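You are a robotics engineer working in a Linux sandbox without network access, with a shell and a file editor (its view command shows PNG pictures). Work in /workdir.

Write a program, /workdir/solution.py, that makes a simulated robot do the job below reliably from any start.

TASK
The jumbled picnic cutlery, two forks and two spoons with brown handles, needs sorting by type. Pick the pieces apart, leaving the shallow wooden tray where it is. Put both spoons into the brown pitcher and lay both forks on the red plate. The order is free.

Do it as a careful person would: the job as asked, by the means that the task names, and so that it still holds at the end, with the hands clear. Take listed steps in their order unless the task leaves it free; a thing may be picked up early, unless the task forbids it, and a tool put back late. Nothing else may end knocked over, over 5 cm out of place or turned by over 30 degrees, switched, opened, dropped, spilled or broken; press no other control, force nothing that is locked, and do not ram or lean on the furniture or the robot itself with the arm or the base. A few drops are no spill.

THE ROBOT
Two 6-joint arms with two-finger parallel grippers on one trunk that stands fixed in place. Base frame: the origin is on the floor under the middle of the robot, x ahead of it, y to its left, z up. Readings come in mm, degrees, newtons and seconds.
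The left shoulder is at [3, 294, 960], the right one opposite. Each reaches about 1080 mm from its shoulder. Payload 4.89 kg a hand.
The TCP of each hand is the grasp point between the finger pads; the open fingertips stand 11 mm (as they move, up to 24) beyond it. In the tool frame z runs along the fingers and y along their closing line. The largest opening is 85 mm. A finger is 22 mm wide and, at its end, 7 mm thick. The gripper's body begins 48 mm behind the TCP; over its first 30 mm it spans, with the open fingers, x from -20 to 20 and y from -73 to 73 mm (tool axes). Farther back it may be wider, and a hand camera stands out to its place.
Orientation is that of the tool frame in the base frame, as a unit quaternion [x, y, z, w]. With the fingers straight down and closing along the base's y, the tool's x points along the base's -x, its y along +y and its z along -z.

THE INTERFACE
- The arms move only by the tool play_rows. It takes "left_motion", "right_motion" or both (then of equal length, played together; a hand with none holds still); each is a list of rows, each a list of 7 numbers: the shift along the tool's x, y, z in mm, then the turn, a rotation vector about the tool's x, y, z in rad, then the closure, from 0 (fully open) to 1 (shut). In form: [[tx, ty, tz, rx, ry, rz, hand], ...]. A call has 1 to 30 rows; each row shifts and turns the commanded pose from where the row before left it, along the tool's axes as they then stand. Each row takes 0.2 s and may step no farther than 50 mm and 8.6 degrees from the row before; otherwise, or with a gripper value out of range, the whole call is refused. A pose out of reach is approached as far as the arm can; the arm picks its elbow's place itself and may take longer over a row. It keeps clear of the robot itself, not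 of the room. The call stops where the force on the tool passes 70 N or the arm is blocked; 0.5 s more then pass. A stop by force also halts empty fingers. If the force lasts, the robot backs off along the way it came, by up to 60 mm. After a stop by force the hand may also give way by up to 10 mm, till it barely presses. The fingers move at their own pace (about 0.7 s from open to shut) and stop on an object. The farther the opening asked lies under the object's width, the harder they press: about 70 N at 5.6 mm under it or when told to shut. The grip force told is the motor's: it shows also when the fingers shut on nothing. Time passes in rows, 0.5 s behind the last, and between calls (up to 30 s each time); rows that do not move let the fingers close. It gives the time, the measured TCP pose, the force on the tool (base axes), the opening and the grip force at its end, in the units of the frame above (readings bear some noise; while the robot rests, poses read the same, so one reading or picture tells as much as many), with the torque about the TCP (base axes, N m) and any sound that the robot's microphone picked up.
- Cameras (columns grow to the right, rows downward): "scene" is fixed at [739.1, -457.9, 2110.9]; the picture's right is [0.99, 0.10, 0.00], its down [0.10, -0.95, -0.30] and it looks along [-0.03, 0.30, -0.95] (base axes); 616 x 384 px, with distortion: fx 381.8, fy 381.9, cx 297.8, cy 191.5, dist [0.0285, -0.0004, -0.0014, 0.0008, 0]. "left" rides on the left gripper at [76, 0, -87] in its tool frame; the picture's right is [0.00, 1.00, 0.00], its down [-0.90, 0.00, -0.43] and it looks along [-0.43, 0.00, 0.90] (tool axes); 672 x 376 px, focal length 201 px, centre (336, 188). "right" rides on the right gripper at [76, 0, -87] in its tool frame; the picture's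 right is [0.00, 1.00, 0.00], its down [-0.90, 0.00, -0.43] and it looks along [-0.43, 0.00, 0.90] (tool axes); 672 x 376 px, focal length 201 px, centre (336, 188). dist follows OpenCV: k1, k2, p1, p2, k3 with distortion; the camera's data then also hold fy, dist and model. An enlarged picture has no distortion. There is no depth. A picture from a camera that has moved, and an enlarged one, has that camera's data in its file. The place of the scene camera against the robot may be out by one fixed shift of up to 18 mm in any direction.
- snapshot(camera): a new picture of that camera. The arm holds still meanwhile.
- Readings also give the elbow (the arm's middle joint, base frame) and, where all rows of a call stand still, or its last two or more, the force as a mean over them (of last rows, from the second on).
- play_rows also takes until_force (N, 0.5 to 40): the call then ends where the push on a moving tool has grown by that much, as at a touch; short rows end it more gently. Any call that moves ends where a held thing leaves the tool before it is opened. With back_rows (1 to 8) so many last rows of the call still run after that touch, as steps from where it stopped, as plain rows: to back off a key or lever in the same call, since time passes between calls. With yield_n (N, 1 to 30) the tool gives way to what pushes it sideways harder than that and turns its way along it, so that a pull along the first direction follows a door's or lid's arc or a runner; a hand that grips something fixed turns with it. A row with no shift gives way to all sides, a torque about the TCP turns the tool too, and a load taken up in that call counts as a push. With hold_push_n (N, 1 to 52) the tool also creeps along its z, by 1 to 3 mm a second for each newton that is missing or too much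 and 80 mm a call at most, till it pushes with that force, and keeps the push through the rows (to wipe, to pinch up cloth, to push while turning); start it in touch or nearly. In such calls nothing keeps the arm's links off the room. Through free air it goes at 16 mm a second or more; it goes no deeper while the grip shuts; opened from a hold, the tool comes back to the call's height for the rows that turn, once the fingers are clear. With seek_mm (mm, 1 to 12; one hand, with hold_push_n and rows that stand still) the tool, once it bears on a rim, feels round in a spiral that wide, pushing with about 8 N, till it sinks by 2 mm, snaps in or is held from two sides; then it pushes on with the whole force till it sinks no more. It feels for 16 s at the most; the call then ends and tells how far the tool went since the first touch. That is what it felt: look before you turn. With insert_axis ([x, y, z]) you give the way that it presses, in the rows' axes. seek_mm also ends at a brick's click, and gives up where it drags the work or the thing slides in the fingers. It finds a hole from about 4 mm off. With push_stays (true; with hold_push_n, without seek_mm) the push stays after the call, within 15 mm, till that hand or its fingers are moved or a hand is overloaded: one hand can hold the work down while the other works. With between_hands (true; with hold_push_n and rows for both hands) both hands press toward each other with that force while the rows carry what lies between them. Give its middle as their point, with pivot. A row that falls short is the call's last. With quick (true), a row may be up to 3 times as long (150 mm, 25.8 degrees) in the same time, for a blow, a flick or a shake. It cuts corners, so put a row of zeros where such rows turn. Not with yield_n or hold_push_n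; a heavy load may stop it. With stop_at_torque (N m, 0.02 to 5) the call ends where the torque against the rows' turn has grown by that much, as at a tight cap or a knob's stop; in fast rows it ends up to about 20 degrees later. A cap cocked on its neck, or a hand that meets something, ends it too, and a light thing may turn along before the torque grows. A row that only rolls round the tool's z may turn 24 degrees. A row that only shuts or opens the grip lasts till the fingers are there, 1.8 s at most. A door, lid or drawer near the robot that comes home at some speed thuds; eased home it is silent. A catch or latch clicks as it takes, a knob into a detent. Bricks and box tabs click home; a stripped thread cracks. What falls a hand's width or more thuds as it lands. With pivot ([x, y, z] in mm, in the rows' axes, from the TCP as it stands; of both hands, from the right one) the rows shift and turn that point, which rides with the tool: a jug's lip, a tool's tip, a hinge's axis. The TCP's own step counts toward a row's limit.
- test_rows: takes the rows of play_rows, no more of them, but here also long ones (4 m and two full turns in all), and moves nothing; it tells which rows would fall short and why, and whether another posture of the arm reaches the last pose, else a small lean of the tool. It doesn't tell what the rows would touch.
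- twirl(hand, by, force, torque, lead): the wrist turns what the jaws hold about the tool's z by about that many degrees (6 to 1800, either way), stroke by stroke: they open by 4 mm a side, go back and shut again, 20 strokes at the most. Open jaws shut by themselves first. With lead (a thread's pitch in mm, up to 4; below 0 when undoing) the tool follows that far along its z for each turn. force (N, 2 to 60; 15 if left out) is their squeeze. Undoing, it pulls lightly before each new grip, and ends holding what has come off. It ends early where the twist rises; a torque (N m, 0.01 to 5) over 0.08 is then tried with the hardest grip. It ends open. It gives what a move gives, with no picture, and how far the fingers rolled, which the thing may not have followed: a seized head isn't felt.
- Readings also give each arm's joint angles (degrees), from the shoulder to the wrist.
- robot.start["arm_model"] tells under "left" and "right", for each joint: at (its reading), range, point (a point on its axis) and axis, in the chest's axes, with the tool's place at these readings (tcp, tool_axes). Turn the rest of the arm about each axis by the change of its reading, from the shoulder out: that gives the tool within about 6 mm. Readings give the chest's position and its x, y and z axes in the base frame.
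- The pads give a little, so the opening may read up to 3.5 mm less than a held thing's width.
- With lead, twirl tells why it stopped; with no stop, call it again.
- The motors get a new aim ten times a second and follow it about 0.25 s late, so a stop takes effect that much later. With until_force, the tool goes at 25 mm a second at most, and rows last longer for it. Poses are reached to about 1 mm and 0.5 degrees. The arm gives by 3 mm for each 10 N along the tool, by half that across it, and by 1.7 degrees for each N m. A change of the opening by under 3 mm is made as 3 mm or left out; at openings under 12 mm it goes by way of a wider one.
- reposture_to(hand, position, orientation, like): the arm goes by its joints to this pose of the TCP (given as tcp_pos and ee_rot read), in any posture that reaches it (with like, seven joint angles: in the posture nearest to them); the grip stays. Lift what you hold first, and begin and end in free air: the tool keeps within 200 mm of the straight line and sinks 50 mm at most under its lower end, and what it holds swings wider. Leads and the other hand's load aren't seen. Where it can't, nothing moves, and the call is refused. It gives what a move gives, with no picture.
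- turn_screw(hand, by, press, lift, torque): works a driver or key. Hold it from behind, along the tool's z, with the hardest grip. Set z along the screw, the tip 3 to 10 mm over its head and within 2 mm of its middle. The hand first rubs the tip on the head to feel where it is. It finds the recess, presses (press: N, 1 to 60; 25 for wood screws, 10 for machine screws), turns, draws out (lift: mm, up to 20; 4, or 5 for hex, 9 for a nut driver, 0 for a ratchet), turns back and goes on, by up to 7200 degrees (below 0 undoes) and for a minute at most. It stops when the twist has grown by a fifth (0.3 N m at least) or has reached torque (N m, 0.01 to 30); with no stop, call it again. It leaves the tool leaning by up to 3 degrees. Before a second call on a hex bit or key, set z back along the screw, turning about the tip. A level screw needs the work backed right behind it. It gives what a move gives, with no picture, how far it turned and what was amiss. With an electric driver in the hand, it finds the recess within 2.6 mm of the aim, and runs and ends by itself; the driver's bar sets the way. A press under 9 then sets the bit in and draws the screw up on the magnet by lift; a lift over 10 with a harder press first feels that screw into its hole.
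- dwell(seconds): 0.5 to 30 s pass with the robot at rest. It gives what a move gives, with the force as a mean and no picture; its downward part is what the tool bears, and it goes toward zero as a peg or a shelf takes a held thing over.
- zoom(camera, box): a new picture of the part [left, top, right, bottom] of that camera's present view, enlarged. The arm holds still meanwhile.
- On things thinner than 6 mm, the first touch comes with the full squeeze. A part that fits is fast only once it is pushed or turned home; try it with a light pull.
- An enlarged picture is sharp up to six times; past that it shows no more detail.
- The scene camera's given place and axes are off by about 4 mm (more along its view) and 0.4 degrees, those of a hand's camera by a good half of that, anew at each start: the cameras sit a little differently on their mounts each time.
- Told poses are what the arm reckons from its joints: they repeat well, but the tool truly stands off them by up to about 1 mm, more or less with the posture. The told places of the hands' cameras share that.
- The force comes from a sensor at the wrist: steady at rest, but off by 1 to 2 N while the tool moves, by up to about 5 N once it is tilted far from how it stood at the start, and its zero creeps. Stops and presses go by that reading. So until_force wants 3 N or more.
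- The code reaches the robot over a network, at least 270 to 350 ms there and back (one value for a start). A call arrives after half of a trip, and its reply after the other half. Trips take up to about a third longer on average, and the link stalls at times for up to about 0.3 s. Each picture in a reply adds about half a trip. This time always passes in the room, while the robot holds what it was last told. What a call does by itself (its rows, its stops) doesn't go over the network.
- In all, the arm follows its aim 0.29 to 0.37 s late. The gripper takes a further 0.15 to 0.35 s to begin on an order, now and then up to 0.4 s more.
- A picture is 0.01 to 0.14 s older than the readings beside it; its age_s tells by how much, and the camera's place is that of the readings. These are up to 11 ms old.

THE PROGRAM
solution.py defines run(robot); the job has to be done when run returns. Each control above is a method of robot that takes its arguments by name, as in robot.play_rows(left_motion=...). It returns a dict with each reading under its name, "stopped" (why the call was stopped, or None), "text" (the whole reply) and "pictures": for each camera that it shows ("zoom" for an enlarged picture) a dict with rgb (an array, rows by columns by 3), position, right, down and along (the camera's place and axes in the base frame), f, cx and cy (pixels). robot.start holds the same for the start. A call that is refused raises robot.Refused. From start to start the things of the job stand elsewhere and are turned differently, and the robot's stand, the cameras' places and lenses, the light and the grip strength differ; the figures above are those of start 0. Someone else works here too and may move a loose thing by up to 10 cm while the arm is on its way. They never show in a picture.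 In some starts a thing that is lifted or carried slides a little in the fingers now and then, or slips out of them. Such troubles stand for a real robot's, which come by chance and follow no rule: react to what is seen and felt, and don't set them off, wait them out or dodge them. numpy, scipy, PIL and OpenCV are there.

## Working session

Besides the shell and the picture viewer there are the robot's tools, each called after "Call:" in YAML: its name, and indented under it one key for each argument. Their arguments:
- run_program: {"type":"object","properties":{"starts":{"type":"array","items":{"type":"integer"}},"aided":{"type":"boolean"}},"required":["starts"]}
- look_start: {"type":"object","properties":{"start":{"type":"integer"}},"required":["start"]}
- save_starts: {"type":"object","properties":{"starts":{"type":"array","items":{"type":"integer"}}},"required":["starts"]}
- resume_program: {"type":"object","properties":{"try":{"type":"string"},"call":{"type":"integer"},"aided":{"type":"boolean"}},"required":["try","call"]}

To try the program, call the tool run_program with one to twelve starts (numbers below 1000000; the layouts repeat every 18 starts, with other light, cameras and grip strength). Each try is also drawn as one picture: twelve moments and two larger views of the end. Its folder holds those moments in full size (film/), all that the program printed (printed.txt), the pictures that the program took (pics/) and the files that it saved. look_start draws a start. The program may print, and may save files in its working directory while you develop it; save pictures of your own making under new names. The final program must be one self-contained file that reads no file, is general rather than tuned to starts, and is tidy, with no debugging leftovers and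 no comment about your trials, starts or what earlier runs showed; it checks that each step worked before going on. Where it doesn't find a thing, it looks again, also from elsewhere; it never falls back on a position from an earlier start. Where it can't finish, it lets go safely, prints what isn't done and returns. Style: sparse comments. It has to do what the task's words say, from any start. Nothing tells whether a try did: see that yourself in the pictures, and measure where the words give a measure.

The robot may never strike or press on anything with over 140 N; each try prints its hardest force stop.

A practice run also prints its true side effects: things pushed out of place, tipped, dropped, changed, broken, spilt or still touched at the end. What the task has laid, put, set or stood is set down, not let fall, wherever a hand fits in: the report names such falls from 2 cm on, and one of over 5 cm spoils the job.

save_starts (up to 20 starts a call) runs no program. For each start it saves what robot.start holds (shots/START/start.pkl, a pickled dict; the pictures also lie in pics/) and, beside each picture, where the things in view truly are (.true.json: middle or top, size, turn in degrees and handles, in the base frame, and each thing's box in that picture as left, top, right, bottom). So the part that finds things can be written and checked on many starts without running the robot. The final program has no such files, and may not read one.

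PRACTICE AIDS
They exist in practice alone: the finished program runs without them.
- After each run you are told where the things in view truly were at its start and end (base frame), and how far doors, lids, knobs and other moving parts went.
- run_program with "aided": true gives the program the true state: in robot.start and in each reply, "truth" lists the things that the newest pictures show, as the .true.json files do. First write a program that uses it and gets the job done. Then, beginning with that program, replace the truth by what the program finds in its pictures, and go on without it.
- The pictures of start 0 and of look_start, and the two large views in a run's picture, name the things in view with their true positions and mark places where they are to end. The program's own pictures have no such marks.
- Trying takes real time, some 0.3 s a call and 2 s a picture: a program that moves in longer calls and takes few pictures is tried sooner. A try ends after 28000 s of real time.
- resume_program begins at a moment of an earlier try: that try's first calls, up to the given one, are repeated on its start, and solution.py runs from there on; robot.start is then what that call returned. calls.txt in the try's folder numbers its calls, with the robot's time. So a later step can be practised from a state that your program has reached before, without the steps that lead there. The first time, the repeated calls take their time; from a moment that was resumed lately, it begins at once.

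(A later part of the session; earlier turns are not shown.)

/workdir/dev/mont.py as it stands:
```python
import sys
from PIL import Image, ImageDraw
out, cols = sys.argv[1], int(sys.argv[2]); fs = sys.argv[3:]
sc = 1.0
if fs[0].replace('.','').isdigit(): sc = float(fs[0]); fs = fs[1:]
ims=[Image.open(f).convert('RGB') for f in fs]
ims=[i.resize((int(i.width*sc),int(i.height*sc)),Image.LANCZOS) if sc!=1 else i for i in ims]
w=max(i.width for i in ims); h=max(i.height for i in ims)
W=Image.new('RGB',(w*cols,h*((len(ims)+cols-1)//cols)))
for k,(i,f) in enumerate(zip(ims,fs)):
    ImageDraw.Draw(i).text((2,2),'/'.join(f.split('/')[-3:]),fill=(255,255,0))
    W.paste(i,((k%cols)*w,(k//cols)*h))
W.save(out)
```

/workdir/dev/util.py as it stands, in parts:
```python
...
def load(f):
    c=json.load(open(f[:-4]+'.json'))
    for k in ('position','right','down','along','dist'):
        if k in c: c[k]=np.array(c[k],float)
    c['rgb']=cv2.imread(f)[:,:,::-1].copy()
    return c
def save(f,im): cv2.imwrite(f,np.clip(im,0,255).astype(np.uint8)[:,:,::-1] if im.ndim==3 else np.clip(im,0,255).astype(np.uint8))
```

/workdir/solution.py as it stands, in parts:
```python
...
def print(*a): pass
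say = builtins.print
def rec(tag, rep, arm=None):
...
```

Call:
run_program:
  starts: [0,1,2,3,5,6,7,8,14,15,16,17]
  aided: true

```text
start 0: the program crashed; ended at 25 s after 17 calls; force stops 0; side effects: spoon is still touched; picture: runs/005_start0/film.png
truly, at the start (base frame, mm): spoon middle [824.0, -67.0, 918.0], turned 21.0 degrees; brown pitcher middle [1015.0, 90.0, 985.0], turned -43.0 degrees; spoon middle [820.0, -136.0, 918.0], turned 22.0 degrees; fork middle [824.0, -66.0, 908.0], turned -3.0 degrees; enamel plate middle [878.0, -399.0, 903.0], turned -166.0 degrees; fork middle [820.0, -136.0, 908.0], turned -3.0 degrees
truly, at the end (base frame, mm): spoon middle [824.0, -66.0, 987.0], turned 21.0 degrees; brown pitcher middle [1015.0, 90.0, 985.0], turned -43.0 degrees; spoon middle [820.0, -136.0, 918.0], turned 22.0 degrees; fork middle [824.0, -66.0, 908.0], turned -3.0 degrees; enamel plate middle [878.0, -399.0, 903.0], turned -166.0 degrees; fork middle [820.0, -136.0, 908.0], turned -3.0 degrees; fruit tray middle [822.0, -101.0, 907.0], turned -3.0 degrees; pan cabinet drawer middle [817.0, -268.0, 757.0], slid to 0.0 (shut 0.0, open 395.0); folded napkin middle [808.0, 110.0, 722.0]; linen cabinet top drawer middle [782.0, 229.0, 756.0], slid to 61.0 (shut 0.0, open 395.0); pastry brush middle [1131.0, -298.0, 898.0], turned 87.0 degrees; front left burner knob middle [630.0, -559.0, 905.0], turned to 0.0 degrees (shut 0.0, open 160.0)
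truly, parts that move: front left burner knob turns from 0 (shut) to 160 (open) degrees: 0 at the start, 0 to 0 on the way, 0 at the end; pan cabinet drawer slides from 0 (shut) to 395 (open) mm: 0 at the start, 0 to 0 on the way, 0 at the end; linen cabinet top drawer slides from 0 (shut) to 395 (open) mm: 61 at the start, 61 to 61 on the way, 61 at the end
    held_spoon spoon [40.  -0.8 68. ] 4 w 17.9
Traceback (most recent call last):
  File "solution.py", line 159, in run
    try: work(robot)
         ~~~~^^^^^^^
  File "solution.py", line 175, in work
    pit = tr(robot, 'pitcher', 'lifted')[0]
          ~~^^^^^^^^^^^^^^^^^^^^^^^^^^^^
  File "solution.py", line 131, in tr
    say(round(rep['time']) if 'time' in rep else '', tag, [(t['name'][-5:], *map(int, t['centre']), int(t['yaw']), t['tilt']) for t in rep['truth']])
                                                                                                        ~^^^^^^^
KeyError: 'yaw'

start 1: the program crashed; ended at 28 s after 17 calls; force stops 0; side effects: spoon is still touched; picture: runs/005_start1/film.png
truly, at the start (base frame, mm): spoon middle [825.0, 108.0, 925.0], turned 23.0 degrees; brown pitcher middle [1011.0, 272.0, 992.0], turned -41.0 degrees; spoon middle [824.0, 39.0, 925.0], turned 24.0 degrees; fork middle [825.0, 109.0, 915.0], turned -1.0 degrees; enamel plate middle [879.0, -201.0, 910.0], turned -179.0 degrees; fork middle [823.0, 39.0, 915.0], turned -1.0 degrees
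truly, at the end (base frame, mm): spoon middle [825.0, 108.0, 995.0], turned 24.0 degrees; brown pitcher middle [1011.0, 272.0, 992.0], turned -41.0 degrees; spoon middle [824.0, 39.0, 925.0], turned 24.0 degrees; fork middle [825.0, 109.0, 915.0], turned -1.0 degrees; enamel plate middle [879.0, -201.0, 910.0], turned -179.0 degrees; fork middle [823.0, 39.0, 915.0], turned -1.0 degrees; fruit tray middle [824.0, 74.0, 914.0], turned -1.0 degrees; pan cabinet drawer middle [825.0, -93.0, 764.0], slid to 0.0 (shut 0.0, open 395.0); folded napkin middle [817.0, 285.0, 729.0]; linen cabinet top drawer middle [786.0, 403.0, 763.0], slid to 47.7 (shut 0.0, open 395.0); back left burner knob middle [646.0, -470.0, 912.0], turned to 0.0 degrees (shut 0.0, open 160.0); pastry brush middle [1140.0, -112.0, 905.0], turned 89.0 degrees; front left burner knob middle [648.0, -390.0, 912.0], turned to 0.0 degrees (shut 0.0, open 160.0)
truly, parts that move: back left burner knob turns from 0 (shut) to 160 (open) degrees: 0 at the start, 0 to 0 on the way, 0 at the end; front left burner knob turns from 0 (shut) to 160 (open) degrees: 0 at the start, 0 to 0 on the way, 0 at the end; pan cabinet drawer slides from 0 (shut) to 395 (open) mm: 0 at the start, 0 to 0 on the way, 0 at the end; linen cabinet top drawer slides from 0 (shut) to 395 (open) mm: 47.7 at the start, 47.7 to 47.7 on the way, 47.7 at the end
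    held_spoon spoon [40.3  0.2 67.7] 4 w 18.0
Traceback (most recent call last):
  File "solution.py", line 159, in run
    try: work(robot)
         ~~~~^^^^^^^
  File "solution.py", line 175, in work
    pit = tr(robot, 'pitcher', 'lifted')[0]
          ~~^^^^^^^^^^^^^^^^^^^^^^^^^^^^
  File "solution.py", line 131, in tr
    say(round(rep['time']) if 'time' in rep else '', tag, [(t['name'][-5:], *map(int, t['centre']), int(t['yaw']), t['tilt']) for t in rep['truth']])
                                                                                                        ~^^^^^^^
KeyError: 'yaw'

start 2: the program crashed; ended at 27 s after 17 calls; force stops 0; side effects: spoon is still touched; picture: runs/005_start2/film.png
truly, at the start (base frame, mm): spoon middle [746.0, 14.0, 915.0], turned 27.0 degrees; brown pitcher middle [922.0, 188.0, 982.0], turned -38.0 degrees; spoon middle [749.0, -55.0, 915.0], turned 27.0 degrees; fork middle [746.0, 15.0, 904.0], turned 2.0 degrees; enamel plate middle [894.0, -268.0, 900.0], turned -176.0 degrees; fork middle [748.0, -55.0, 904.0], turned 2.0 degrees
truly, at the end (base frame, mm): spoon middle [746.0, 15.0, 985.0], turned 27.0 degrees; brown pitcher middle [922.0, 188.0, 982.0], turned -38.0 degrees; spoon middle [749.0, -55.0, 915.0], turned 27.0 degrees; fork middle [746.0, 15.0, 904.0], turned 2.0 degrees; enamel plate middle [894.0, -268.0, 900.0], turned -176.0 degrees; fork middle [748.0, -55.0, 904.0], turned 2.0 degrees; fruit tray middle [747.0, -20.0, 904.0], turned 2.0 degrees; pan cabinet drawer middle [758.0, -187.0, 753.0], slid to 0.0 (shut 0.0, open 395.0); linen cabinet top drawer middle [737.0, 307.0, 753.0], slid to 0.0 (shut 0.0, open 395.0); front left burner knob middle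 [599.0, -494.0, 902.0], turned to 0.0 degrees (shut 0.0, open 160.0); back left burner knob middle [602.0, -574.0, 902.0], turned to 0.0 degrees (shut 0.0, open 160.0); pastry brush middle [1074.0, -187.0, 895.0], turned 92.0 degrees
truly, parts that move: front left burner knob turns from 0 (shut) to 160 (open) degrees: 0 at the start, 0 to 0 on the way, 0 at the end; back left burner knob turns from 0 (shut) to 160 (open) degrees: 0 at the start, 0 to 0 on the way, 0 at the end; pan cabinet drawer slides from 0 (shut) to 395 (open) mm: 0 at the start, 0 to 0 on the way, 0 at the end; linen cabinet top drawer slides from 0 (shut) to 395 (open) mm: 0 at the start, 0 to 0 on the way, 0 at the end
    held_spoon spoon [39.7 -0.7 68.4] 4 w 17.9
Traceback (most recent call last):
  File "solution.py", line 159, in run
    try: work(robot)
         ~~~~^^^^^^^
  File "solution.py", line 175, in work
    pit = tr(robot, 'pitcher', 'lifted')[0]
          ~~^^^^^^^^^^^^^^^^^^^^^^^^^^^^
  File "solution.py", line 131, in tr
    say(round(rep['time']) if 'time' in rep else '', tag, [(t['name'][-5:], *map(int, t['centre']), int(t['yaw']), t['tilt']) for t in rep['truth']])
                                                                                                        ~^^^^^^^
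KeyError: 'yaw'

start 3: the program crashed; ended at 25 s after 17 calls; force stops 0; side effects: spoon is still touched; picture: runs/005_start3/film.png
truly, at the start (base frame, mm): spoon middle [750.0, 64.0, 918.0], turned 28.0 degrees; brown pitcher middle [923.0, 241.0, 985.0], turned -37.0 degrees; spoon middle [754.0, -5.0, 918.0], turned 28.0 degrees; fork middle [750.0, 65.0, 907.0], turned 3.0 degrees; enamel plate middle [850.0, -267.0, 903.0], turned 90.0 degrees; fork middle [754.0, -5.0, 907.0], turned 3.0 degrees
truly, at the end (base frame, mm): spoon middle [750.0, 64.0, 988.0], turned 28.0 degrees; brown pitcher middle [923.0, 241.0, 985.0], turned -37.0 degrees; spoon middle [754.0, -5.0, 918.0], turned 28.0 degrees; fork middle [750.0, 65.0, 907.0], turned 3.0 degrees; enamel plate middle [850.0, -267.0, 903.0], turned 90.0 degrees; fork middle [754.0, -5.0, 907.0], turned 3.0 degrees; fruit tray middle [752.0, 30.0, 907.0], turned 3.0 degrees; pan cabinet drawer middle [765.0, -137.0, 756.0], slid to 0.0 (shut 0.0, open 395.0); linen cabinet top drawer middle [737.0, 357.0, 756.0], slid to 0.0 (shut 0.0, open 395.0); front left burner knob middle [611.0, -447.0, 905.0], turned to 0.0 degrees (shut 0.0, open 160.0); back left burner knob middle [615.0, -526.0, 905.0], turned to 0.0 degrees (shut 0.0, open 160.0); pastry brush middle [1081.0, -132.0, 897.0], turned 93.0 degrees
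truly, parts that move: front left burner knob turns from 0 (shut) to 160 (open) degrees: 0 at the start, 0 to 0 on the way, 0 at the end; back left burner knob turns from 0 (shut) to 160 (open) degrees: 0 at the start, 0 to 0 on the way, 0 at the end; pan cabinet drawer slides from 0 (shut) to 395 (open) mm: 0 at the start, 0 to 0 on the way, 0 at the end; linen cabinet top drawer slides from 0 (shut) to 395 (open) mm: 0 at the start, 0 to 0 on the way, 0 at the end
    held_spoon spoon [39.4 -0.4 67.6] 4 w 18.1
Traceback (most recent call last):
  File "solution.py", line 159, in run
    try: work(robot)
         ~~~~^^^^^^^
  File "solution.py", line 175, in work
    pit = tr(robot, 'pitcher', 'lifted')[0]
          ~~^^^^^^^^^^^^^^^^^^^^^^^^^^^^
  File "solution.py", line 131, in tr
    say(round(rep['time']) if 'time' in rep else '', tag, [(t['name'][-5:], *map(int, t['centre']), int(t['yaw']), t['tilt']) for t in rep['truth']])
                                                                                                        ~^^^^^^^
KeyError: 'yaw'

start 5: the program crashed; ended at 25 s after 17 calls; force stops 0; side effects: spoon is still touched; picture: runs/005_start5/film.png
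truly, at the start (base frame, mm): spoon middle [788.0, -13.0, 911.0], turned 24.0 degrees; brown pitcher middle [972.0, 152.0, 978.0], turned -41.0 degrees; spoon middle [787.0, -82.0, 911.0], turned 24.0 degrees; fork middle [787.0, -12.0, 900.0], turned -1.0 degrees; enamel plate middle [840.0, -352.0, 897.0], turned 97.0 degrees; fork middle [786.0, -82.0, 900.0], turned -1.0 degrees
truly, at the end (base frame, mm): spoon middle [787.0, -12.0, 981.0], turned 24.0 degrees; brown pitcher middle [972.0, 152.0, 978.0], turned -41.0 degrees; spoon middle [787.0, -82.0, 911.0], turned 24.0 degrees; fork middle [787.0, -12.0, 900.0], turned -1.0 degrees; enamel plate middle [840.0, -352.0, 897.0], turned 97.0 degrees; fork middle [786.0, -82.0, 900.0], turned -1.0 degrees; fruit tray middle [787.0, -47.0, 900.0], turned -1.0 degrees; pan cabinet drawer middle [757.0, -214.0, 749.0], slid to 32.4 (shut 0.0, open 395.0); linen cabinet top drawer middle [795.0, 281.0, 749.0], slid to 0.0 (shut 0.0, open 395.0); front left burner knob middle [614.0, -512.0, 898.0], turned to 0.0 degrees (shut 0.0, open 160.0); pastry brush middle [1105.0, -231.0, 891.0], turned 89.0 degrees; back left burner knob middle [613.0, -592.0, 898.0], turned to 0.0 degrees (shut 0.0, open 160.0)
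truly, parts that move: front left burner knob turns from 0 (shut) to 160 (open) degrees: 0 at the start, 0 to 0 on the way, 0 at the end; back left burner knob turns from 0 (shut) to 160 (open) degrees: 0 at the start, 0 to 0 on the way, 0 at the end; pan cabinet drawer slides from 0 (shut) to 395 (open) mm: 32.4 at the start, 32.4 to 32.4 on the way, 32.4 at the end; linen cabinet top drawer slides from 0 (shut) to 395 (open) mm: 0 at the start, 0 to 0 on the way, 0 at the end
    held_spoon spoon [40.2 -0.5 68.2] 3 w 18.0
Traceback (most recent call last):
  File "solution.py", line 159, in run
    try: work(robot)
         ~~~~^^^^^^^
  File "solution.py", line 175, in work
    pit = tr(robot, 'pitcher', 'lifted')[0]
          ~~^^^^^^^^^^^^^^^^^^^^^^^^^^^^
  File "solution.py", line 131, in tr
    say(round(rep['time']) if 'time' in rep else '', tag, [(t['name'][-5:], *map(int, t['centre']), int(t['yaw']), t['tilt']) for t in rep['truth']])
                                                                                                        ~^^^^^^^
KeyError: 'yaw'

start 6: the program crashed; ended at 25 s after 17 calls; force stops 0; side effects: spoon is still touched; picture: runs/005_start6/film.png
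truly, at the start (base frame, mm): spoon middle [758.0, -38.0, 920.0], turned 23.0 degrees; brown pitcher middle [943.0, 125.0, 987.0], turned -41.0 degrees; spoon middle [758.0, -108.0, 920.0], turned 24.0 degrees; fork middle [758.0, -38.0, 909.0], turned -1.0 degrees; enamel plate middle [729.0, -361.0, 905.0], turned 155.0 degrees; fork middle [757.0, -108.0, 909.0], turned -1.0 degrees
truly, at the end (base frame, mm): spoon middle [758.0, -38.0, 990.0], turned 23.0 degrees; brown pitcher middle [943.0, 125.0, 987.0], turned -41.0 degrees; spoon middle [758.0, -108.0, 920.0], turned 24.0 degrees; fork middle [758.0, -38.0, 909.0], turned -1.0 degrees; enamel plate middle [729.0, -361.0, 905.0], turned 155.0 degrees; fork middle [757.0, -108.0, 909.0], turned -1.0 degrees; fruit tray middle [758.0, -73.0, 909.0], turned -1.0 degrees; pan cabinet drawer middle [760.0, -240.0, 758.0], slid to 0.0 (shut 0.0, open 395.0); linen cabinet top drawer middle [766.0, 254.0, 758.0], slid to 0.0 (shut 0.0, open 395.0); front left burner knob middle [584.0, -538.0, 907.0], turned to 0.0 degrees (shut 0.0, open 160.0); back left burner knob middle [583.0, -618.0, 907.0], turned to 0.0 degrees (shut 0.0, open 160.0); pastry brush middle [1075.0, -258.0, 900.0], turned 89.0 degrees
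truly, parts that move: front left burner knob turns from 0 (shut) to 160 (open) degrees: 0 at the start, 0 to 0 on the way, 0 at the end; back left burner knob turns from 0 (shut) to 160 (open) degrees: 0 at the start, 0 to 0 on the way, 0 at the end; pan cabinet drawer slides from 0 (shut) to 395 (open) mm: 0 at the start, 0 to 0 on the way, 0 at the end; linen cabinet top drawer slides from 0 (shut) to 395 (open) mm: 0 at the start, 0 to 0 on the way, 0 at the end
    held_spoon spoon [39.9  0.6 67.7] 4 w 18.1
Traceback (most recent call last):
  File "solution.py", line 159, in run
    try: work(robot)
         ~~~~^^^^^^^
  File "solution.py", line 175, in work
    pit = tr(robot, 'pitcher', 'lifted')[0]
          ~~^^^^^^^^^^^^^^^^^^^^^^^^^^^^
  File "solution.py", line 131, in tr
    say(round(rep['time']) if 'time' in rep else '', tag, [(t['name'][-5:], *map(int, t['centre']), int(t['yaw']), t['tilt']) for t in rep['truth']])
                                                                                                        ~^^^^^^^
KeyError: 'yaw'

start 7: the program crashed; ended at 27 s after 17 calls; force stops 0; side effects: spoon is still touched; picture: runs/005_start7/film.png
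truly, at the start (base frame, mm): spoon middle [824.0, 50.0, 917.0], turned 27.0 degrees; brown pitcher middle [998.0, 226.0, 984.0], turned -37.0 degrees; spoon middle [827.0, -19.0, 917.0], turned 28.0 degrees; fork middle [823.0, 51.0, 906.0], turned 3.0 degrees; enamel plate middle [798.0, -265.0, 902.0], turned 83.0 degrees; fork middle [827.0, -19.0, 906.0], turned 3.0 degrees
truly, at the end (base frame, mm): spoon middle [824.0, 50.0, 986.0], turned 28.0 degrees; brown pitcher middle [998.0, 226.0, 984.0], turned -37.0 degrees; spoon middle [827.0, -19.0, 917.0], turned 28.0 degrees; fork middle [823.0, 51.0, 906.0], turned 3.0 degrees; enamel plate middle [798.0, -265.0, 902.0], turned 83.0 degrees; fork middle [827.0, -19.0, 906.0], turned 3.0 degrees; fruit tray middle [825.0, 16.0, 906.0], turned 3.0 degrees; pan cabinet drawer middle [792.0, -153.0, 755.0], slid to 45.8 (shut 0.0, open 395.0); folded napkin middle [776.0, 224.0, 721.0]; linen cabinet top drawer middle [738.0, 340.0, 755.0], slid to 75.3 (shut 0.0, open 395.0); pastry brush middle [1153.0, -148.0, 896.0], turned 93.0 degrees
truly, parts that move: pan cabinet drawer slides from 0 (shut) to 395 (open) mm: 45.8 at the start, 45.8 to 45.8 on the way, 45.8 at the end; linen cabinet top drawer slides from 0 (shut) to 395 (open) mm: 75.3 at the start, 75.3 to 75.3 on the way, 75.3 at the end
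    held_spoon spoon [38.8  0.1 69. ] 3 w 17.9
Traceback (most recent call last):
  File "solution.py", line 159, in run
    try: work(robot)
         ~~~~^^^^^^^
  File "solution.py", line 175, in work
    pit = tr(robot, 'pitcher', 'lifted')[0]
          ~~^^^^^^^^^^^^^^^^^^^^^^^^^^^^
  File "solution.py", line 131, in tr
    say(round(rep['time']) if 'time' in rep else '', tag, [(t['name'][-5:], *map(int, t['centre']), int(t['yaw']), t['tilt']) for t in rep['truth']])
                                                                                                        ~^^^^^^^
KeyError: 'yaw'

start 8: the program crashed; ended at 26 s after 17 calls; force stops 0; side effects: spoon is still touched; picture: runs/005_start8/film.png
truly, at the start (base frame, mm): spoon middle [805.0, 42.0, 918.0], turned 31.0 degrees; brown pitcher middle [968.0, 228.0, 985.0], turned -34.0 degrees; spoon middle [813.0, -27.0, 918.0], turned 31.0 degrees; fork middle [805.0, 43.0, 907.0], turned 6.0 degrees; enamel plate middle [794.0, -271.0, 903.0], turned -88.0 degrees; fork middle [812.0, -27.0, 907.0], turned 6.0 degrees
truly, at the end (base frame, mm): spoon middle [805.0, 42.0, 988.0], turned 31.0 degrees; brown pitcher middle [968.0, 228.0, 985.0], turned -34.0 degrees; spoon middle [813.0, -27.0, 918.0], turned 31.0 degrees; fork middle [805.0, 43.0, 907.0], turned 6.0 degrees; enamel plate middle [794.0, -271.0, 903.0], turned -88.0 degrees; fork middle [812.0, -27.0, 907.0], turned 6.0 degrees; fruit tray middle [808.0, 8.0, 907.0], turned 6.0 degrees; pan cabinet drawer middle [772.0, -164.0, 756.0], slid to 59.4 (shut 0.0, open 395.0); linen cabinet top drawer middle [776.0, 334.0, 756.0], slid to 0.0 (shut 0.0, open 395.0); pastry brush middle [1146.0, -136.0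, 897.0], turned 96.0 degrees
truly, parts that move: pan cabinet drawer slides from 0 (shut) to 395 (open) mm: 59.4 at the start, 59.4 to 59.4 on the way, 59.4 at the end; linen cabinet top drawer slides from 0 (shut) to 395 (open) mm: 0 at the start, 0 to 0 on the way, 0 at the end
    held_spoon spoon [39.9  0.  68.1] 4 w 17.9
Traceback (most recent call last):
  File "solution.py", line 159, in run
    try: work(robot)
         ~~~~^^^^^^^
  File "solution.py", line 175, in work
    pit = tr(robot, 'pitcher', 'lifted')[0]
          ~~^^^^^^^^^^^^^^^^^^^^^^^^^^^^
  File "solution.py", line 131, in tr
    say(round(rep['time']) if 'time' in rep else '', tag, [(t['name'][-5:], *map(int, t['centre']), int(t['yaw']), t['tilt']) for t in rep['truth']])
                                                                                                        ~^^^^^^^
KeyError: 'yaw'

start 14: the program crashed; ended at 25 s after 17 calls; force stops 0; side effects: spoon is still touched; picture: runs/005_start14/film.png
truly, at the start (base frame, mm): spoon middle [733.0, 114.0, 909.0], turned 30.0 degrees; brown pitcher middle [897.0, 299.0, 976.0], turned -34.0 degrees; spoon middle [740.0, 45.0, 909.0], turned 31.0 degrees; fork middle [732.0, 115.0, 898.0], turned 6.0 degrees; enamel plate middle [859.0, -199.0, 894.0], turned 24.0 degrees; fork middle [739.0, 45.0, 898.0], turned 6.0 degrees
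truly, at the end (base frame, mm): spoon middle [732.0, 114.0, 979.0], turned 30.0 degrees; brown pitcher middle [897.0, 299.0, 976.0], turned -34.0 degrees; spoon middle [740.0, 45.0, 909.0], turned 31.0 degrees; fork middle [732.0, 115.0, 898.0], turned 6.0 degrees; enamel plate middle [859.0, -199.0, 894.0], turned 24.0 degrees; fork middle [739.0, 45.0, 898.0], turned 6.0 degrees; fruit tray middle [736.0, 80.0, 898.0], turned 6.0 degrees; pan cabinet drawer middle [757.0, -86.0, 747.0], slid to 0.0 (shut 0.0, open 395.0); linen cabinet top drawer middle [706.0, 406.0, 747.0], slid to 0.0 (shut 0.0, open 395.0); pastry brush middle [1072.0, -67.0, 888.0], turned 96.0 degrees; back left burner knob middle [625.0, -482.0, 896.0], turned to 0.0 degrees (shut 0.0, open 160.0); front left burner knob middle [617.0, -402.0, 896.0], turned to 0.0 degrees (shut 0.0, open 160.0)
truly, parts that move: back left burner knob turns from 0 (shut) to 160 (open) degrees: 0 at the start, 0 to 0 on the way, 0 at the end; front left burner knob turns from 0 (shut) to 160 (open) degrees: 0 at the start, 0 to 0 on the way, 0 at the end; pan cabinet drawer slides from 0 (shut) to 395 (open) mm: 0 at the start, 0 to 0 on the way, 0 at the end; linen cabinet top drawer slides from 0 (shut) to 395 (open) mm: 0 at the start, 0 to 0 on the way, 0 at the end
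    held_spoon spoon [39.4 -0.7 67.4] 4 w 17.9
Traceback (most recent call last):
  File "solution.py", line 159, in run
    try: work(robot)
         ~~~~^^^^^^^
  File "solution.py", line 175, in work
    pit = tr(robot, 'pitcher', 'lifted')[0]
          ~~^^^^^^^^^^^^^^^^^^^^^^^^^^^^
  File "solution.py", line 131, in tr
    say(round(rep['time']) if 'time' in rep else '', tag, [(t['name'][-5:], *map(int, t['centre']), int(t['yaw']), t['tilt']) for t in rep['truth']])
                                                                                                        ~^^^^^^^
KeyError: 'yaw'

start 15: the program crashed; ended at 25 s after 17 calls; force stops 0; side effects: spoon is still touched; picture: runs/005_start15/film.png
truly, at the start (base frame, mm): spoon middle [811.0, 75.0, 908.0], turned 19.0 degrees; brown pitcher middle [1007.0, 225.0, 975.0], turned -45.0 degrees; spoon middle [805.0, 6.0, 908.0], turned 20.0 degrees; fork middle [811.0, 76.0, 897.0], turned -5.0 degrees; enamel plate middle [739.0, -235.0, 892.0], turned -161.0 degrees; fork middle [804.0, 6.0, 897.0], turned -5.0 degrees
truly, at the end (base frame, mm): spoon middle [811.0, 75.0, 978.0], turned 19.0 degrees; brown pitcher middle [1007.0, 225.0, 975.0], turned -45.0 degrees; spoon middle [805.0, 6.0, 908.0], turned 20.0 degrees; fork middle [811.0, 76.0, 897.0], turned -5.0 degrees; enamel plate middle [739.0, -235.0, 892.0], turned -161.0 degrees; fork middle [804.0, 6.0, 897.0], turned -5.0 degrees; fruit tray middle [807.0, 41.0, 896.0], turned -5.0 degrees; pan cabinet drawer middle [767.0, -124.0, 746.0], slid to 30.5 (shut 0.0, open 395.0); folded napkin middle [814.0, 251.0, 712.0]; linen cabinet top drawer middle [792.0, 371.0, 746.0], slid to 48.2 (shut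 0.0, open 395.0); back left burner knob middle [593.0, -490.0, 895.0], turned to 0.0 degrees (shut 0.0, open 160.0); front left burner knob middle [600.0, -411.0, 895.0], turned to 0.0 degrees (shut 0.0, open 160.0); pastry brush middle [1110.0, -167.0, 887.0], turned 85.0 degrees
truly, parts that move: back left burner knob turns from 0 (shut) to 160 (open) degrees: 0 at the start, 0 to 0 on the way, 0 at the end; front left burner knob turns from 0 (shut) to 160 (open) degrees: 0 at the start, 0 to 0 on the way, 0 at the end; pan cabinet drawer slides from 0 (shut) to 395 (open) mm: 30.5 at the start, 30.5 to 30.5 on the way, 30.5 at the end; linen cabinet top drawer slides from 0 (shut) to 395 (open) mm: 48.2 at the start, 48.2 to 48.2 on the way, 48.2 at the end
    held_spoon spoon [40.3  0.5 68.9] 4 w 18.0
Traceback (most recent call last):
  File "solution.py", line 159, in run
    try: work(robot)
         ~~~~^^^^^^^
  File "solution.py", line 175, in work
    pit = tr(robot, 'pitcher', 'lifted')[0]
          ~~^^^^^^^^^^^^^^^^^^^^^^^^^^^^
  File "solution.py", line 131, in tr
    say(round(rep['time']) if 'time' in rep else '', tag, [(t['name'][-5:], *map(int, t['centre']), int(t['yaw']), t['tilt']) for t in rep['truth']])
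                                                                                                        ~^^^^^^^
KeyError: 'yaw'

start 16: the program crashed; ended at 25 s after 17 calls; force stops 0; side effects: spoon is still touched; picture: runs/005_start16/film.png
truly, at the start (base frame, mm): spoon middle [741.0, 100.0, 911.0], turned 30.0 degrees; brown pitcher middle [907.0, 283.0, 978.0], turned -35.0 degrees; spoon middle [747.0, 31.0, 911.0], turned 30.0 degrees; fork middle [740.0, 101.0, 900.0], turned 5.0 degrees; enamel plate middle [820.0, -211.0, 896.0], turned 70.0 degrees; fork middle [747.0, 32.0, 900.0], turned 5.0 degrees
truly, at the end (base frame, mm): spoon middle [741.0, 100.0, 980.0], turned 30.0 degrees; brown pitcher middle [907.0, 283.0, 978.0], turned -35.0 degrees; spoon middle [747.0, 31.0, 911.0], turned 30.0 degrees; fork middle [740.0, 101.0, 900.0], turned 5.0 degrees; enamel plate middle [820.0, -211.0, 896.0], turned 70.0 degrees; fork middle [747.0, 32.0, 900.0], turned 5.0 degrees; fruit tray middle [744.0, 66.0, 900.0], turned 5.0 degrees; pan cabinet drawer middle [763.0, -100.0, 749.0], slid to 0.0 (shut 0.0, open 395.0); linen cabinet top drawer middle [717.0, 393.0, 749.0], slid to 0.0 (shut 0.0, open 395.0); pastry brush middle [1079.0, -84.0, 890.0], turned 95.0 degrees; back left burner knob middle [627.0, -495.0, 898.0], turned to 0.0 degrees (shut 0.0, open 160.0); front left burner knob middle [620.0, -415.0, 898.0], turned to 0.0 degrees (shut 0.0, open 160.0)
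truly, parts that move: back left burner knob turns from 0 (shut) to 160 (open) degrees: 0 at the start, 0 to 0 on the way, 0 at the end; front left burner knob turns from 0 (shut) to 160 (open) degrees: 0 at the start, 0 to 0 on the way, 0 at the end; linen cabinet top drawer slides from 0 (shut) to 395 (open) mm: 0 at the start, 0 to 0 on the way, 0 at the end; pan cabinet drawer slides from 0 (shut) to 395 (open) mm: 0 at the start, 0 to 0 on the way, 0 at the end
    held_spoon spoon [39.7  0.4 69.7] 4 w 18.0
Traceback (most recent call last):
  File "solution.py", line 159, in run
    try: work(robot)
         ~~~~^^^^^^^
  File "solution.py", line 175, in work
    pit = tr(robot, 'pitcher', 'lifted')[0]
          ~~^^^^^^^^^^^^^^^^^^^^^^^^^^^^
  File "solution.py", line 131, in tr
    say(round(rep['time']) if 'time' in rep else '', tag, [(t['name'][-5:], *map(int, t['centre']), int(t['yaw']), t['tilt']) for t in rep['truth']])
                                                                                                        ~^^^^^^^
KeyError: 'yaw'

start 17: the program crashed; ended at 24 s after 17 calls; force stops 0; side effects: spoon is still touched; picture: runs/005_start17/film.png
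truly, at the start (base frame, mm): spoon middle [900.0, 55.0, 915.0], turned 31.0 degrees; brown pitcher middle [1064.0, 241.0, 982.0], turned -34.0 degrees; spoon middle [908.0, -14.0, 915.0], turned 31.0 degrees; fork middle [900.0, 55.0, 904.0], turned 6.0 degrees; enamel plate middle [1002.0, -250.0, 900.0], turned 95.0 degrees; fork middle [908.0, -14.0, 904.0], turned 6.0 degrees
truly, at the end (base frame, mm): spoon middle [901.0, 55.0, 985.0], turned 31.0 degrees; brown pitcher middle [1064.0, 241.0, 982.0], turned -34.0 degrees; spoon middle [908.0, -14.0, 915.0], turned 31.0 degrees; fork middle [900.0, 55.0, 904.0], turned 6.0 degrees; enamel plate middle [1002.0, -250.0, 900.0], turned 95.0 degrees; fork middle [908.0, -14.0, 904.0], turned 6.0 degrees; fruit tray middle [904.0, 21.0, 904.0], turned 6.0 degrees; pan cabinet drawer middle [849.0, -154.0, 753.0], slid to 78.9 (shut 0.0, open 395.0); linen cabinet top drawer middle [872.0, 347.0, 753.0], slid to 0.0 (shut 0.0, open 395.0); pastry brush middle [1242.0, -123.0, 894.0], turned 96.0 degrees
truly, parts that move: pan cabinet drawer slides from 0 (shut) to 395 (open) mm: 78.9 at the start, 78.9 to 78.9 on the way, 78.9 at the end; linen cabinet top drawer slides from 0 (shut) to 395 (open) mm: 0 at the start, 0 to 0 on the way, 0 at the end
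    held_spoon spoon [40.5  0.3 69. ] 4 w 18.0
Traceback (most recent call last):
  File "solution.py", line 159, in run
    try: work(robot)
         ~~~~^^^^^^^
  File "solution.py", line 175, in work
    pit = tr(robot, 'pitcher', 'lifted')[0]
          ~~^^^^^^^^^^^^^^^^^^^^^^^^^^^^
  File "solution.py", line 131, in tr
    say(round(rep['time']) if 'time' in rep else '', tag, [(t['name'][-5:], *map(int, t['centre']), int(t['yaw']), t['tilt']) for t in rep['truth']])
                                                                                                        ~^^^^^^^
KeyError: 'yaw'
```

```bash
cd /workdir; python3 - <<'EOF'
s=open('solution.py').read()
s=s.replace("for t in rep['truth']])\n","for t in rep['truth'] if t['name'][-4:] in ('poon','fork','late','cher')])\n")
s=s.replace("say = builtins.print","OUT = open('out.txt', 'w')\ndef say(*a): builtins.print(*a, file=OUT, flush=True)")
open('solution.py','w').write(s)
EOF
cp solution.py dev/collect.py; python3 dev/mont.py pics/a.png 3 0.66 $(ls runs/005_start17/pics/*.png | tail -n +4)
```

```text
(no output)
```

Call:
run_program:
  starts: [0,17]
  aided: true

```text
start 0: the program ran to its end; ended at 203 s after 111 calls; force stops 0; side effects: none; picture: runs/006_start0/film.png
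truly, at the start (base frame, mm): spoon middle [824.0, -67.0, 918.0], turned 21.0 degrees; brown pitcher middle [1015.0, 90.0, 985.0], turned -43.0 degrees; spoon middle [820.0, -136.0, 918.0], turned 22.0 degrees; fork middle [824.0, -66.0, 908.0], turned -3.0 degrees; enamel plate middle [878.0, -399.0, 903.0], turned -166.0 degrees; fork middle [820.0, -136.0, 908.0], turned -3.0 degrees
truly, at the end (base frame, mm): spoon middle [961.0, 128.0, 987.0], turned -6.0 degrees; brown pitcher middle [1015.0, 90.0, 985.0], turned -43.0 degrees; spoon middle [986.0, 102.0, 972.0], turned -12.0 degrees; fork middle [885.0, -379.0, 913.0], turned -20.0 degrees; enamel plate middle [878.0, -399.0, 903.0], turned -166.0 degrees; fork middle [871.0, -418.0, 913.0], turned -20.0 degrees; front left burner knob middle [630.0, -559.0, 905.0], turned to 0.0 degrees (shut 0.0, open 160.0)
truly, parts that move: front left burner knob turns from 0 (shut) to 160 (open) degrees: 0 at the start, 0 to 0 on the way, 0 at the end; pan cabinet drawer slides from 0 (shut) to 395 (open) mm: 0 at the start, 0 to 0 on the way, 0 at the end; linen cabinet top drawer slides from 0 (shut) to 395 (open) mm: 61 at the start, 61 to 61 on the way, 61 at the end; back left burner knob turns from 0 (shut) to 160 (open) degrees: 0 at the start, 0 to 0 on the way, 0 at the end

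start 17: the program ran to its end; ended at 149 s after 78 calls; force stops 0; side effects: none; picture: runs/006_start17/film.png
truly, at the start (base frame, mm): spoon middle [900.0, 55.0, 915.0], turned 31.0 degrees; brown pitcher middle [1064.0, 241.0, 982.0], turned -34.0 degrees; spoon middle [908.0, -14.0, 915.0], turned 31.0 degrees; fork middle [900.0, 55.0, 904.0], turned 6.0 degrees; enamel plate middle [1002.0, -250.0, 900.0], turned 95.0 degrees; fork middle [908.0, -14.0, 904.0], turned 6.0 degrees
truly, at the end (base frame, mm): spoon middle [1034.0, 255.0, 966.0], turned 17.0 degrees; brown pitcher middle [1063.0, 240.0, 982.0], turned -33.0 degrees; spoon middle [1008.0, 224.0, 985.0], turned 4.0 degrees; fork middle [900.0, 55.0, 904.0], turned 6.0 degrees; enamel plate middle [1002.0, -250.0, 900.0], turned 95.0 degrees; fork middle [919.0, -27.0, 904.0], turned 3.0 degrees; fruit tray middle [904.0, 21.0, 904.0], turned 6.0 degrees; pan cabinet drawer middle [849.0, -154.0, 753.0], slid to 78.9 (shut 0.0, open 395.0); pastry brush middle [1242.0, -123.0, 894.0], turned 96.0 degrees
truly, parts that move: pan cabinet drawer slides from 0 (shut) to 395 (open) mm: 78.9 at the start, 78.9 to 78.9 on the way, 78.9 at the end; linen cabinet top drawer slides from 0 (shut) to 395 (open) mm: 0 at the start, 0 to 0 on the way, 0 at the end; front left burner knob turns from 0 (shut) to 160 (open) degrees: 0 at the start, 0 to 0 on the way, 0 at the end
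```

View /workdir/pics/a.png

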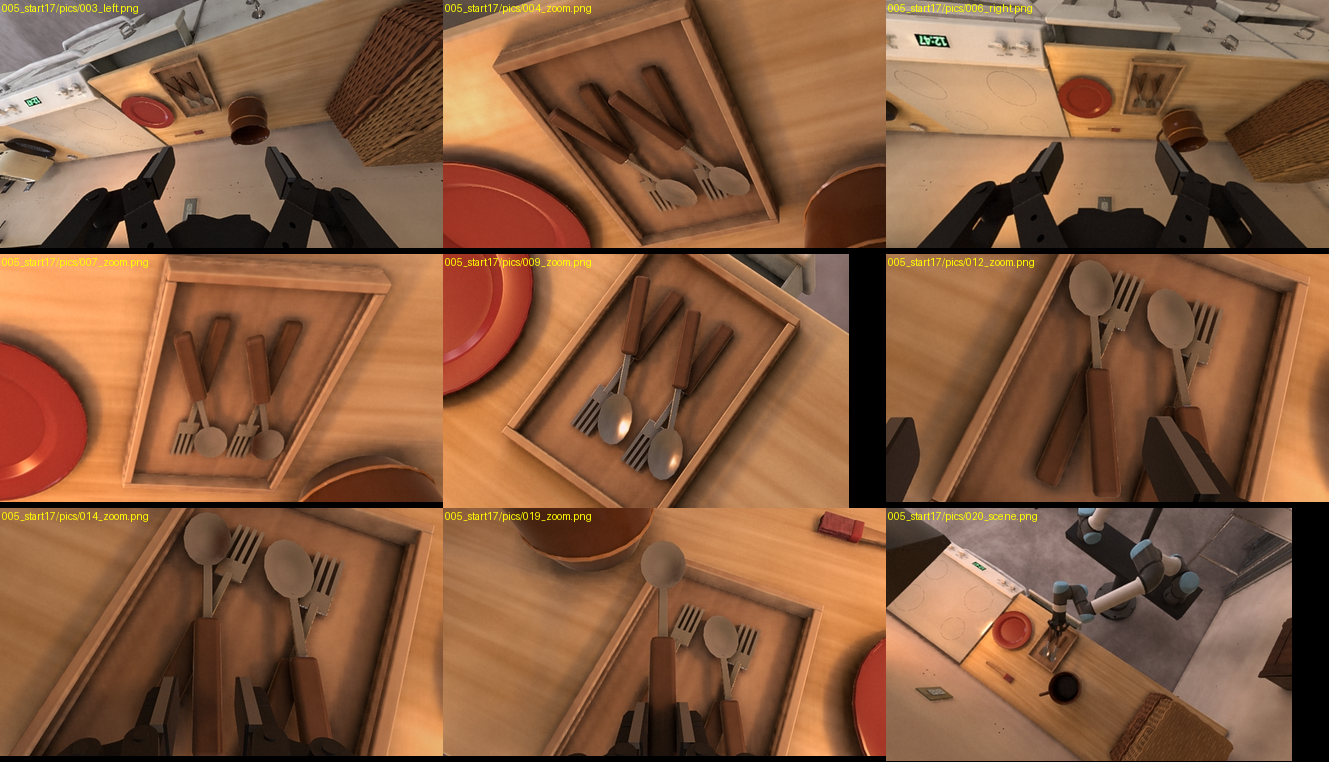

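```bash
cd /workdir; sed -e "s/'//g; s/ (tcher[^)]*),//; s/ (plate[^)]*),//" runs/006_start17/out.txt; grep -A1 -E "^tip" runs/006_start0/out.txt | cut -c1-200; grep released runs/006_start0/out.txt| cut -c1-200; cat > dev/logm.py <<'EOF'
import sys,pickle,re
from PIL import Image, ImageDraw
out,cols,sc,pat=sys.argv[1],int(sys.argv[2]),float(sys.argv[3]),sys.argv[4]
ims=[]
for d in sys.argv[5:]:
    for e in pickle.load(open(d+'/log.pkl','rb')):
        if re.fullmatch(pat,e['tag']):
            i=Image.fromarray(e['cam']['rgb']); i=i.resize((int(i.width*sc),int(i.height*sc)),Image.LANCZOS); ImageDraw.Draw(i).text((2,2),d[5:]+' '+e['tag'],fill=(255,255,0)); ims.append(i)
w=max(i.width for i in ims); h=max(i.height for i in ims)
W=Image.new('RGB',(w*cols,h*((len(ims)+cols-1)//cols)))
for k,i in enumerate(ims): W.paste(i,((k%cols)*w,(k//cols)*h))
W.save(out)
EOF
python3 dev/logm.py pics/a.png 3 0.66 'inside|scene_inside|laid|scene_plate|stage|plate' runs/006_start0 runs/006_start17
```

```text
    held_spoon spoon [40.2  1.1 68.4] 3 w 18.0
 lifted [(spoon, 900, 54, 985, 30, 3), (spoon, 908, -14, 915, 31, 4), (fork, 900, 55, 904, 6, 0), (fork, 908, -14, 904, 6, 0)]
    held2_spoon spoon [42.9  0.2 68.6] 94 w 18.0
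    held3_spoon spoon [41.4  1.  69.2] 94 w 18.0
 above [(spoon, 1029, 275, 1193, 3, 94), (spoon, 908, -14, 915, 31, 4), (fork, 900, 55, 904, 6, 0), (fork, 908, -14, 904, 6, 0)]
tip [   1.   15. -176.] tcp [-28.  16.  -5.] [-0.2, 2.7, 2.2] [-0.21, 0.15, -0.29]
 down [(spoon, 1030, 275, 992, 4, 94), (spoon, 908, -14, 915, 31, 4), (fork, 900, 55, 904, 6, 0), (fork, 908, -14, 904, 6, 0)]
 released [(spoon, 1036, 251, 968, 20, 130), (spoon, 908, -14, 915, 31, 4), (fork, 900, 55, 904, 6, 0), (fork, 908, -14, 904, 6, 0)]
    held_spoon spoon [39.3  0.8 68. ] 3 w 18.4
 lifted [(spoon, 1036, 251, 968, 20, 130), (spoon, 908, -14, 985, 30, 3), (fork, 900, 55, 904, 6, 0), (fork, 908, -14, 904, 6, 0)]
    held2_spoon spoon [40.8  1.1 68.4] 94 w 18.0
    held3_spoon spoon [41.2  1.4 68.5] 94 w 18.0
 above [(spoon, 1036, 251, 968, 20, 130), (spoon, 1023, 226, 1193, 7, 94), (fork, 900, 55, 904, 6, 0), (fork, 908, -14, 904, 6, 0)]
tip [   4.  -33. -176.] tcp [-27. -33.  -6.] [0.8, 2.9, 2.4] [-0.26, 0.21, -0.22]
 down [(spoon, 1034, 255, 966, 17, 131), (spoon, 1030, 226, 992, 4, 94), (fork, 900, 55, 904, 6, 0), (fork, 908, -14, 904, 6, 0)]
 released [(spoon, 1034, 255, 966, 17, 131), (spoon, 1008, 224, 985, 4, 107), (fork, 900, 55, 904, 6, 0), (fork, 908, -14, 904, 6, 0)]
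 scene [(spoon, 1034, 255, 966, 17, 131), (spoon, 1008, 224, 985, 4, 107), (fork, 900, 55, 904, 6, 0), (fork, 908, -14, 904, 6, 0)]
    held_fork fork [ -8.5  14.3 107.4] 0 w 0.0
LOST
 scene [(spoon, 1034, 255, 966, 17, 131), (spoon, 1008, 224, 985, 4, 107), (fork, 900, 55, 904, 6, 0), (fork, 919, -27, 904, 3, 0)]
tip [   4.   15. -177.] tcp [-25.  20.  -6.] [-1.5, 1.0, -2.7] [-0.16, -0.38, -0.07]
 down [('spoon', 987, 128, 996, -13, 94), ('tcher', 1015, 90, 985, -43, 0), ('spoon', 820, -136, 918, 22, 4), ('fork', 824, -66, 908, -3, 0), ('plate', 878, -399, 903, -166, 0), ('fork', 820, -136, 90
--
tip [  -0.  -32. -178.] tcp [-32. -27.  -7.] [-1.7, 2.5, -2.2] [-0.27, -0.37, -0.13]
 down [('spoon', 962, 128, 987, -6, 110), ('tcher', 1015, 90, 985, -43, 0), ('spoon', 982, 81, 995, -8, 95), ('fork', 824, -66, 908, -3, 0), ('plate', 878, -399, 903, -166, 0), ('fork', 820, -136, 908
 released [('spoon', 962, 128, 987, -6, 110), ('tcher', 1015, 90, 985, -43, 0), ('spoon', 820, -136, 918, 22, 4), ('fork', 824, -66, 908, -3, 0), ('plate', 878, -399, 903, -166, 0), ('fork', 820, -136
 released [('spoon', 961, 128, 987, -6, 110), ('tcher', 1015, 90, 985, -43, 0), ('spoon', 986, 102, 972, -12, 128), ('fork', 824, -66, 908, -3, 0), ('plate', 878, -399, 903, -166, 0), ('fork', 820, -1
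```

View /workdir/pics/a.png

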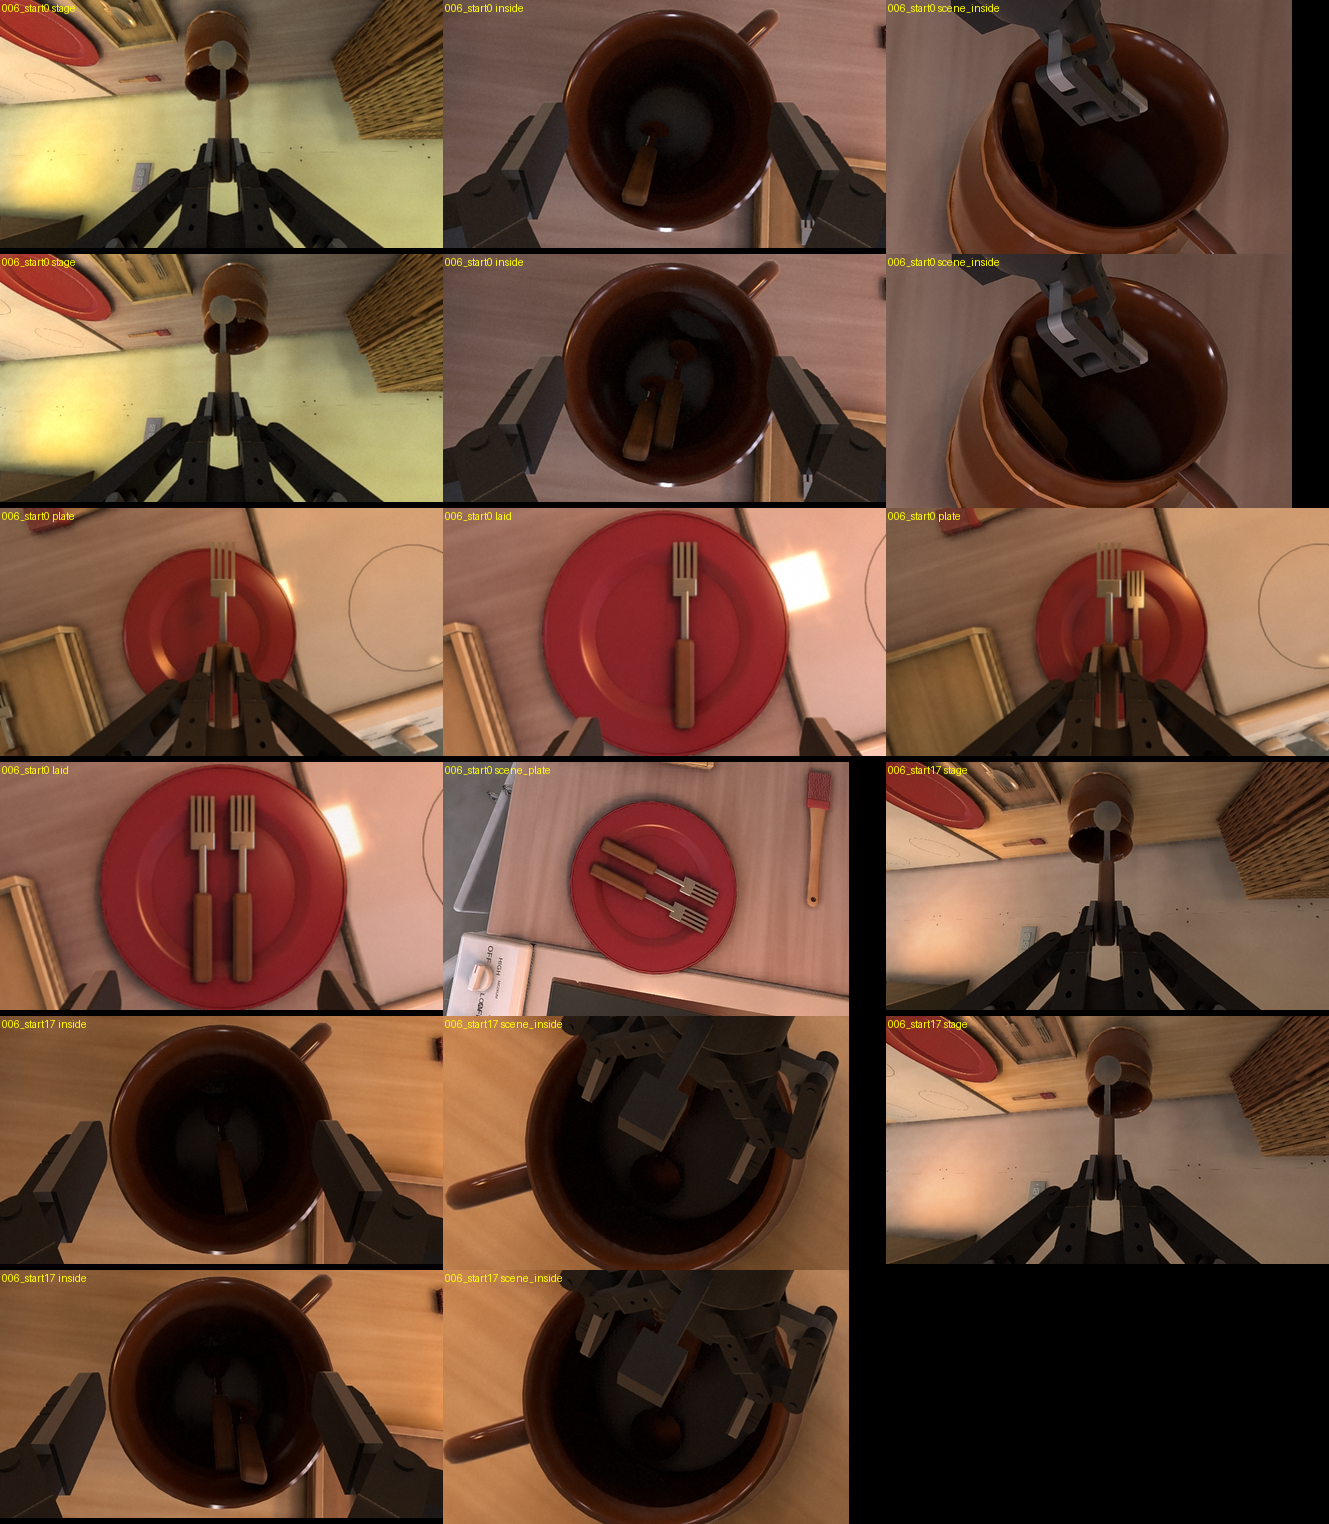

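```bash
cd /workdir; python3 - <<'EOF'
import pickle
for e in pickle.load(open('runs/006_start17/log.pkl','rb'))[-5:]:
    print(e['tag'],e['p'],e['width'],[(t['centre'],t['yaw']) for t in e['truth'] if t['name']=='fork'])
EOF
tail -12 runs/006_start17/calls.txt | tr '\n' ';'; python3 dev/logm.py pics/a.png 3 0.66 '.*_fork' runs/006_start17
```

```text
scene None None [([900.0, 55.0, 904.0], 6.0), ([908.0, -14.0, 904.0], 6.0)]
A_fork [ 885.1  -65.9 1025.8] 85.3 [([900.0, 55.0, 904.0], 6.0), ([908.0, -14.0, 904.0], 6.0)]
C_fork [880.5 -16.9 950.8] 29.9 [([900.0, 55.0, 904.0], 6.0), ([921.0, -42.0, 904.0], 3.0)]
held_fork [ 880.2  -16.7 1005. ] 0.0 [([900.0, 55.0, 904.0], 6.0), ([919.0, -27.0, 904.0], 3.0)]
scene None None [([900.0, 55.0, 904.0], 6.0), ([919.0, -27.0, 904.0], 3.0)]
67 133.7 s play_rows;68 135.9 s play_rows;69 136.2 s snapshot;70 139.1 s play_rows;71 139.4 s zoom;72 141.7 s play_rows;73 142.0 s zoom;74 144.7 s play_rows;75 146.2 s play_rows;76 148.0 s play_rows;77 148.2 s zoom;78 148.7 s snapshot;
```

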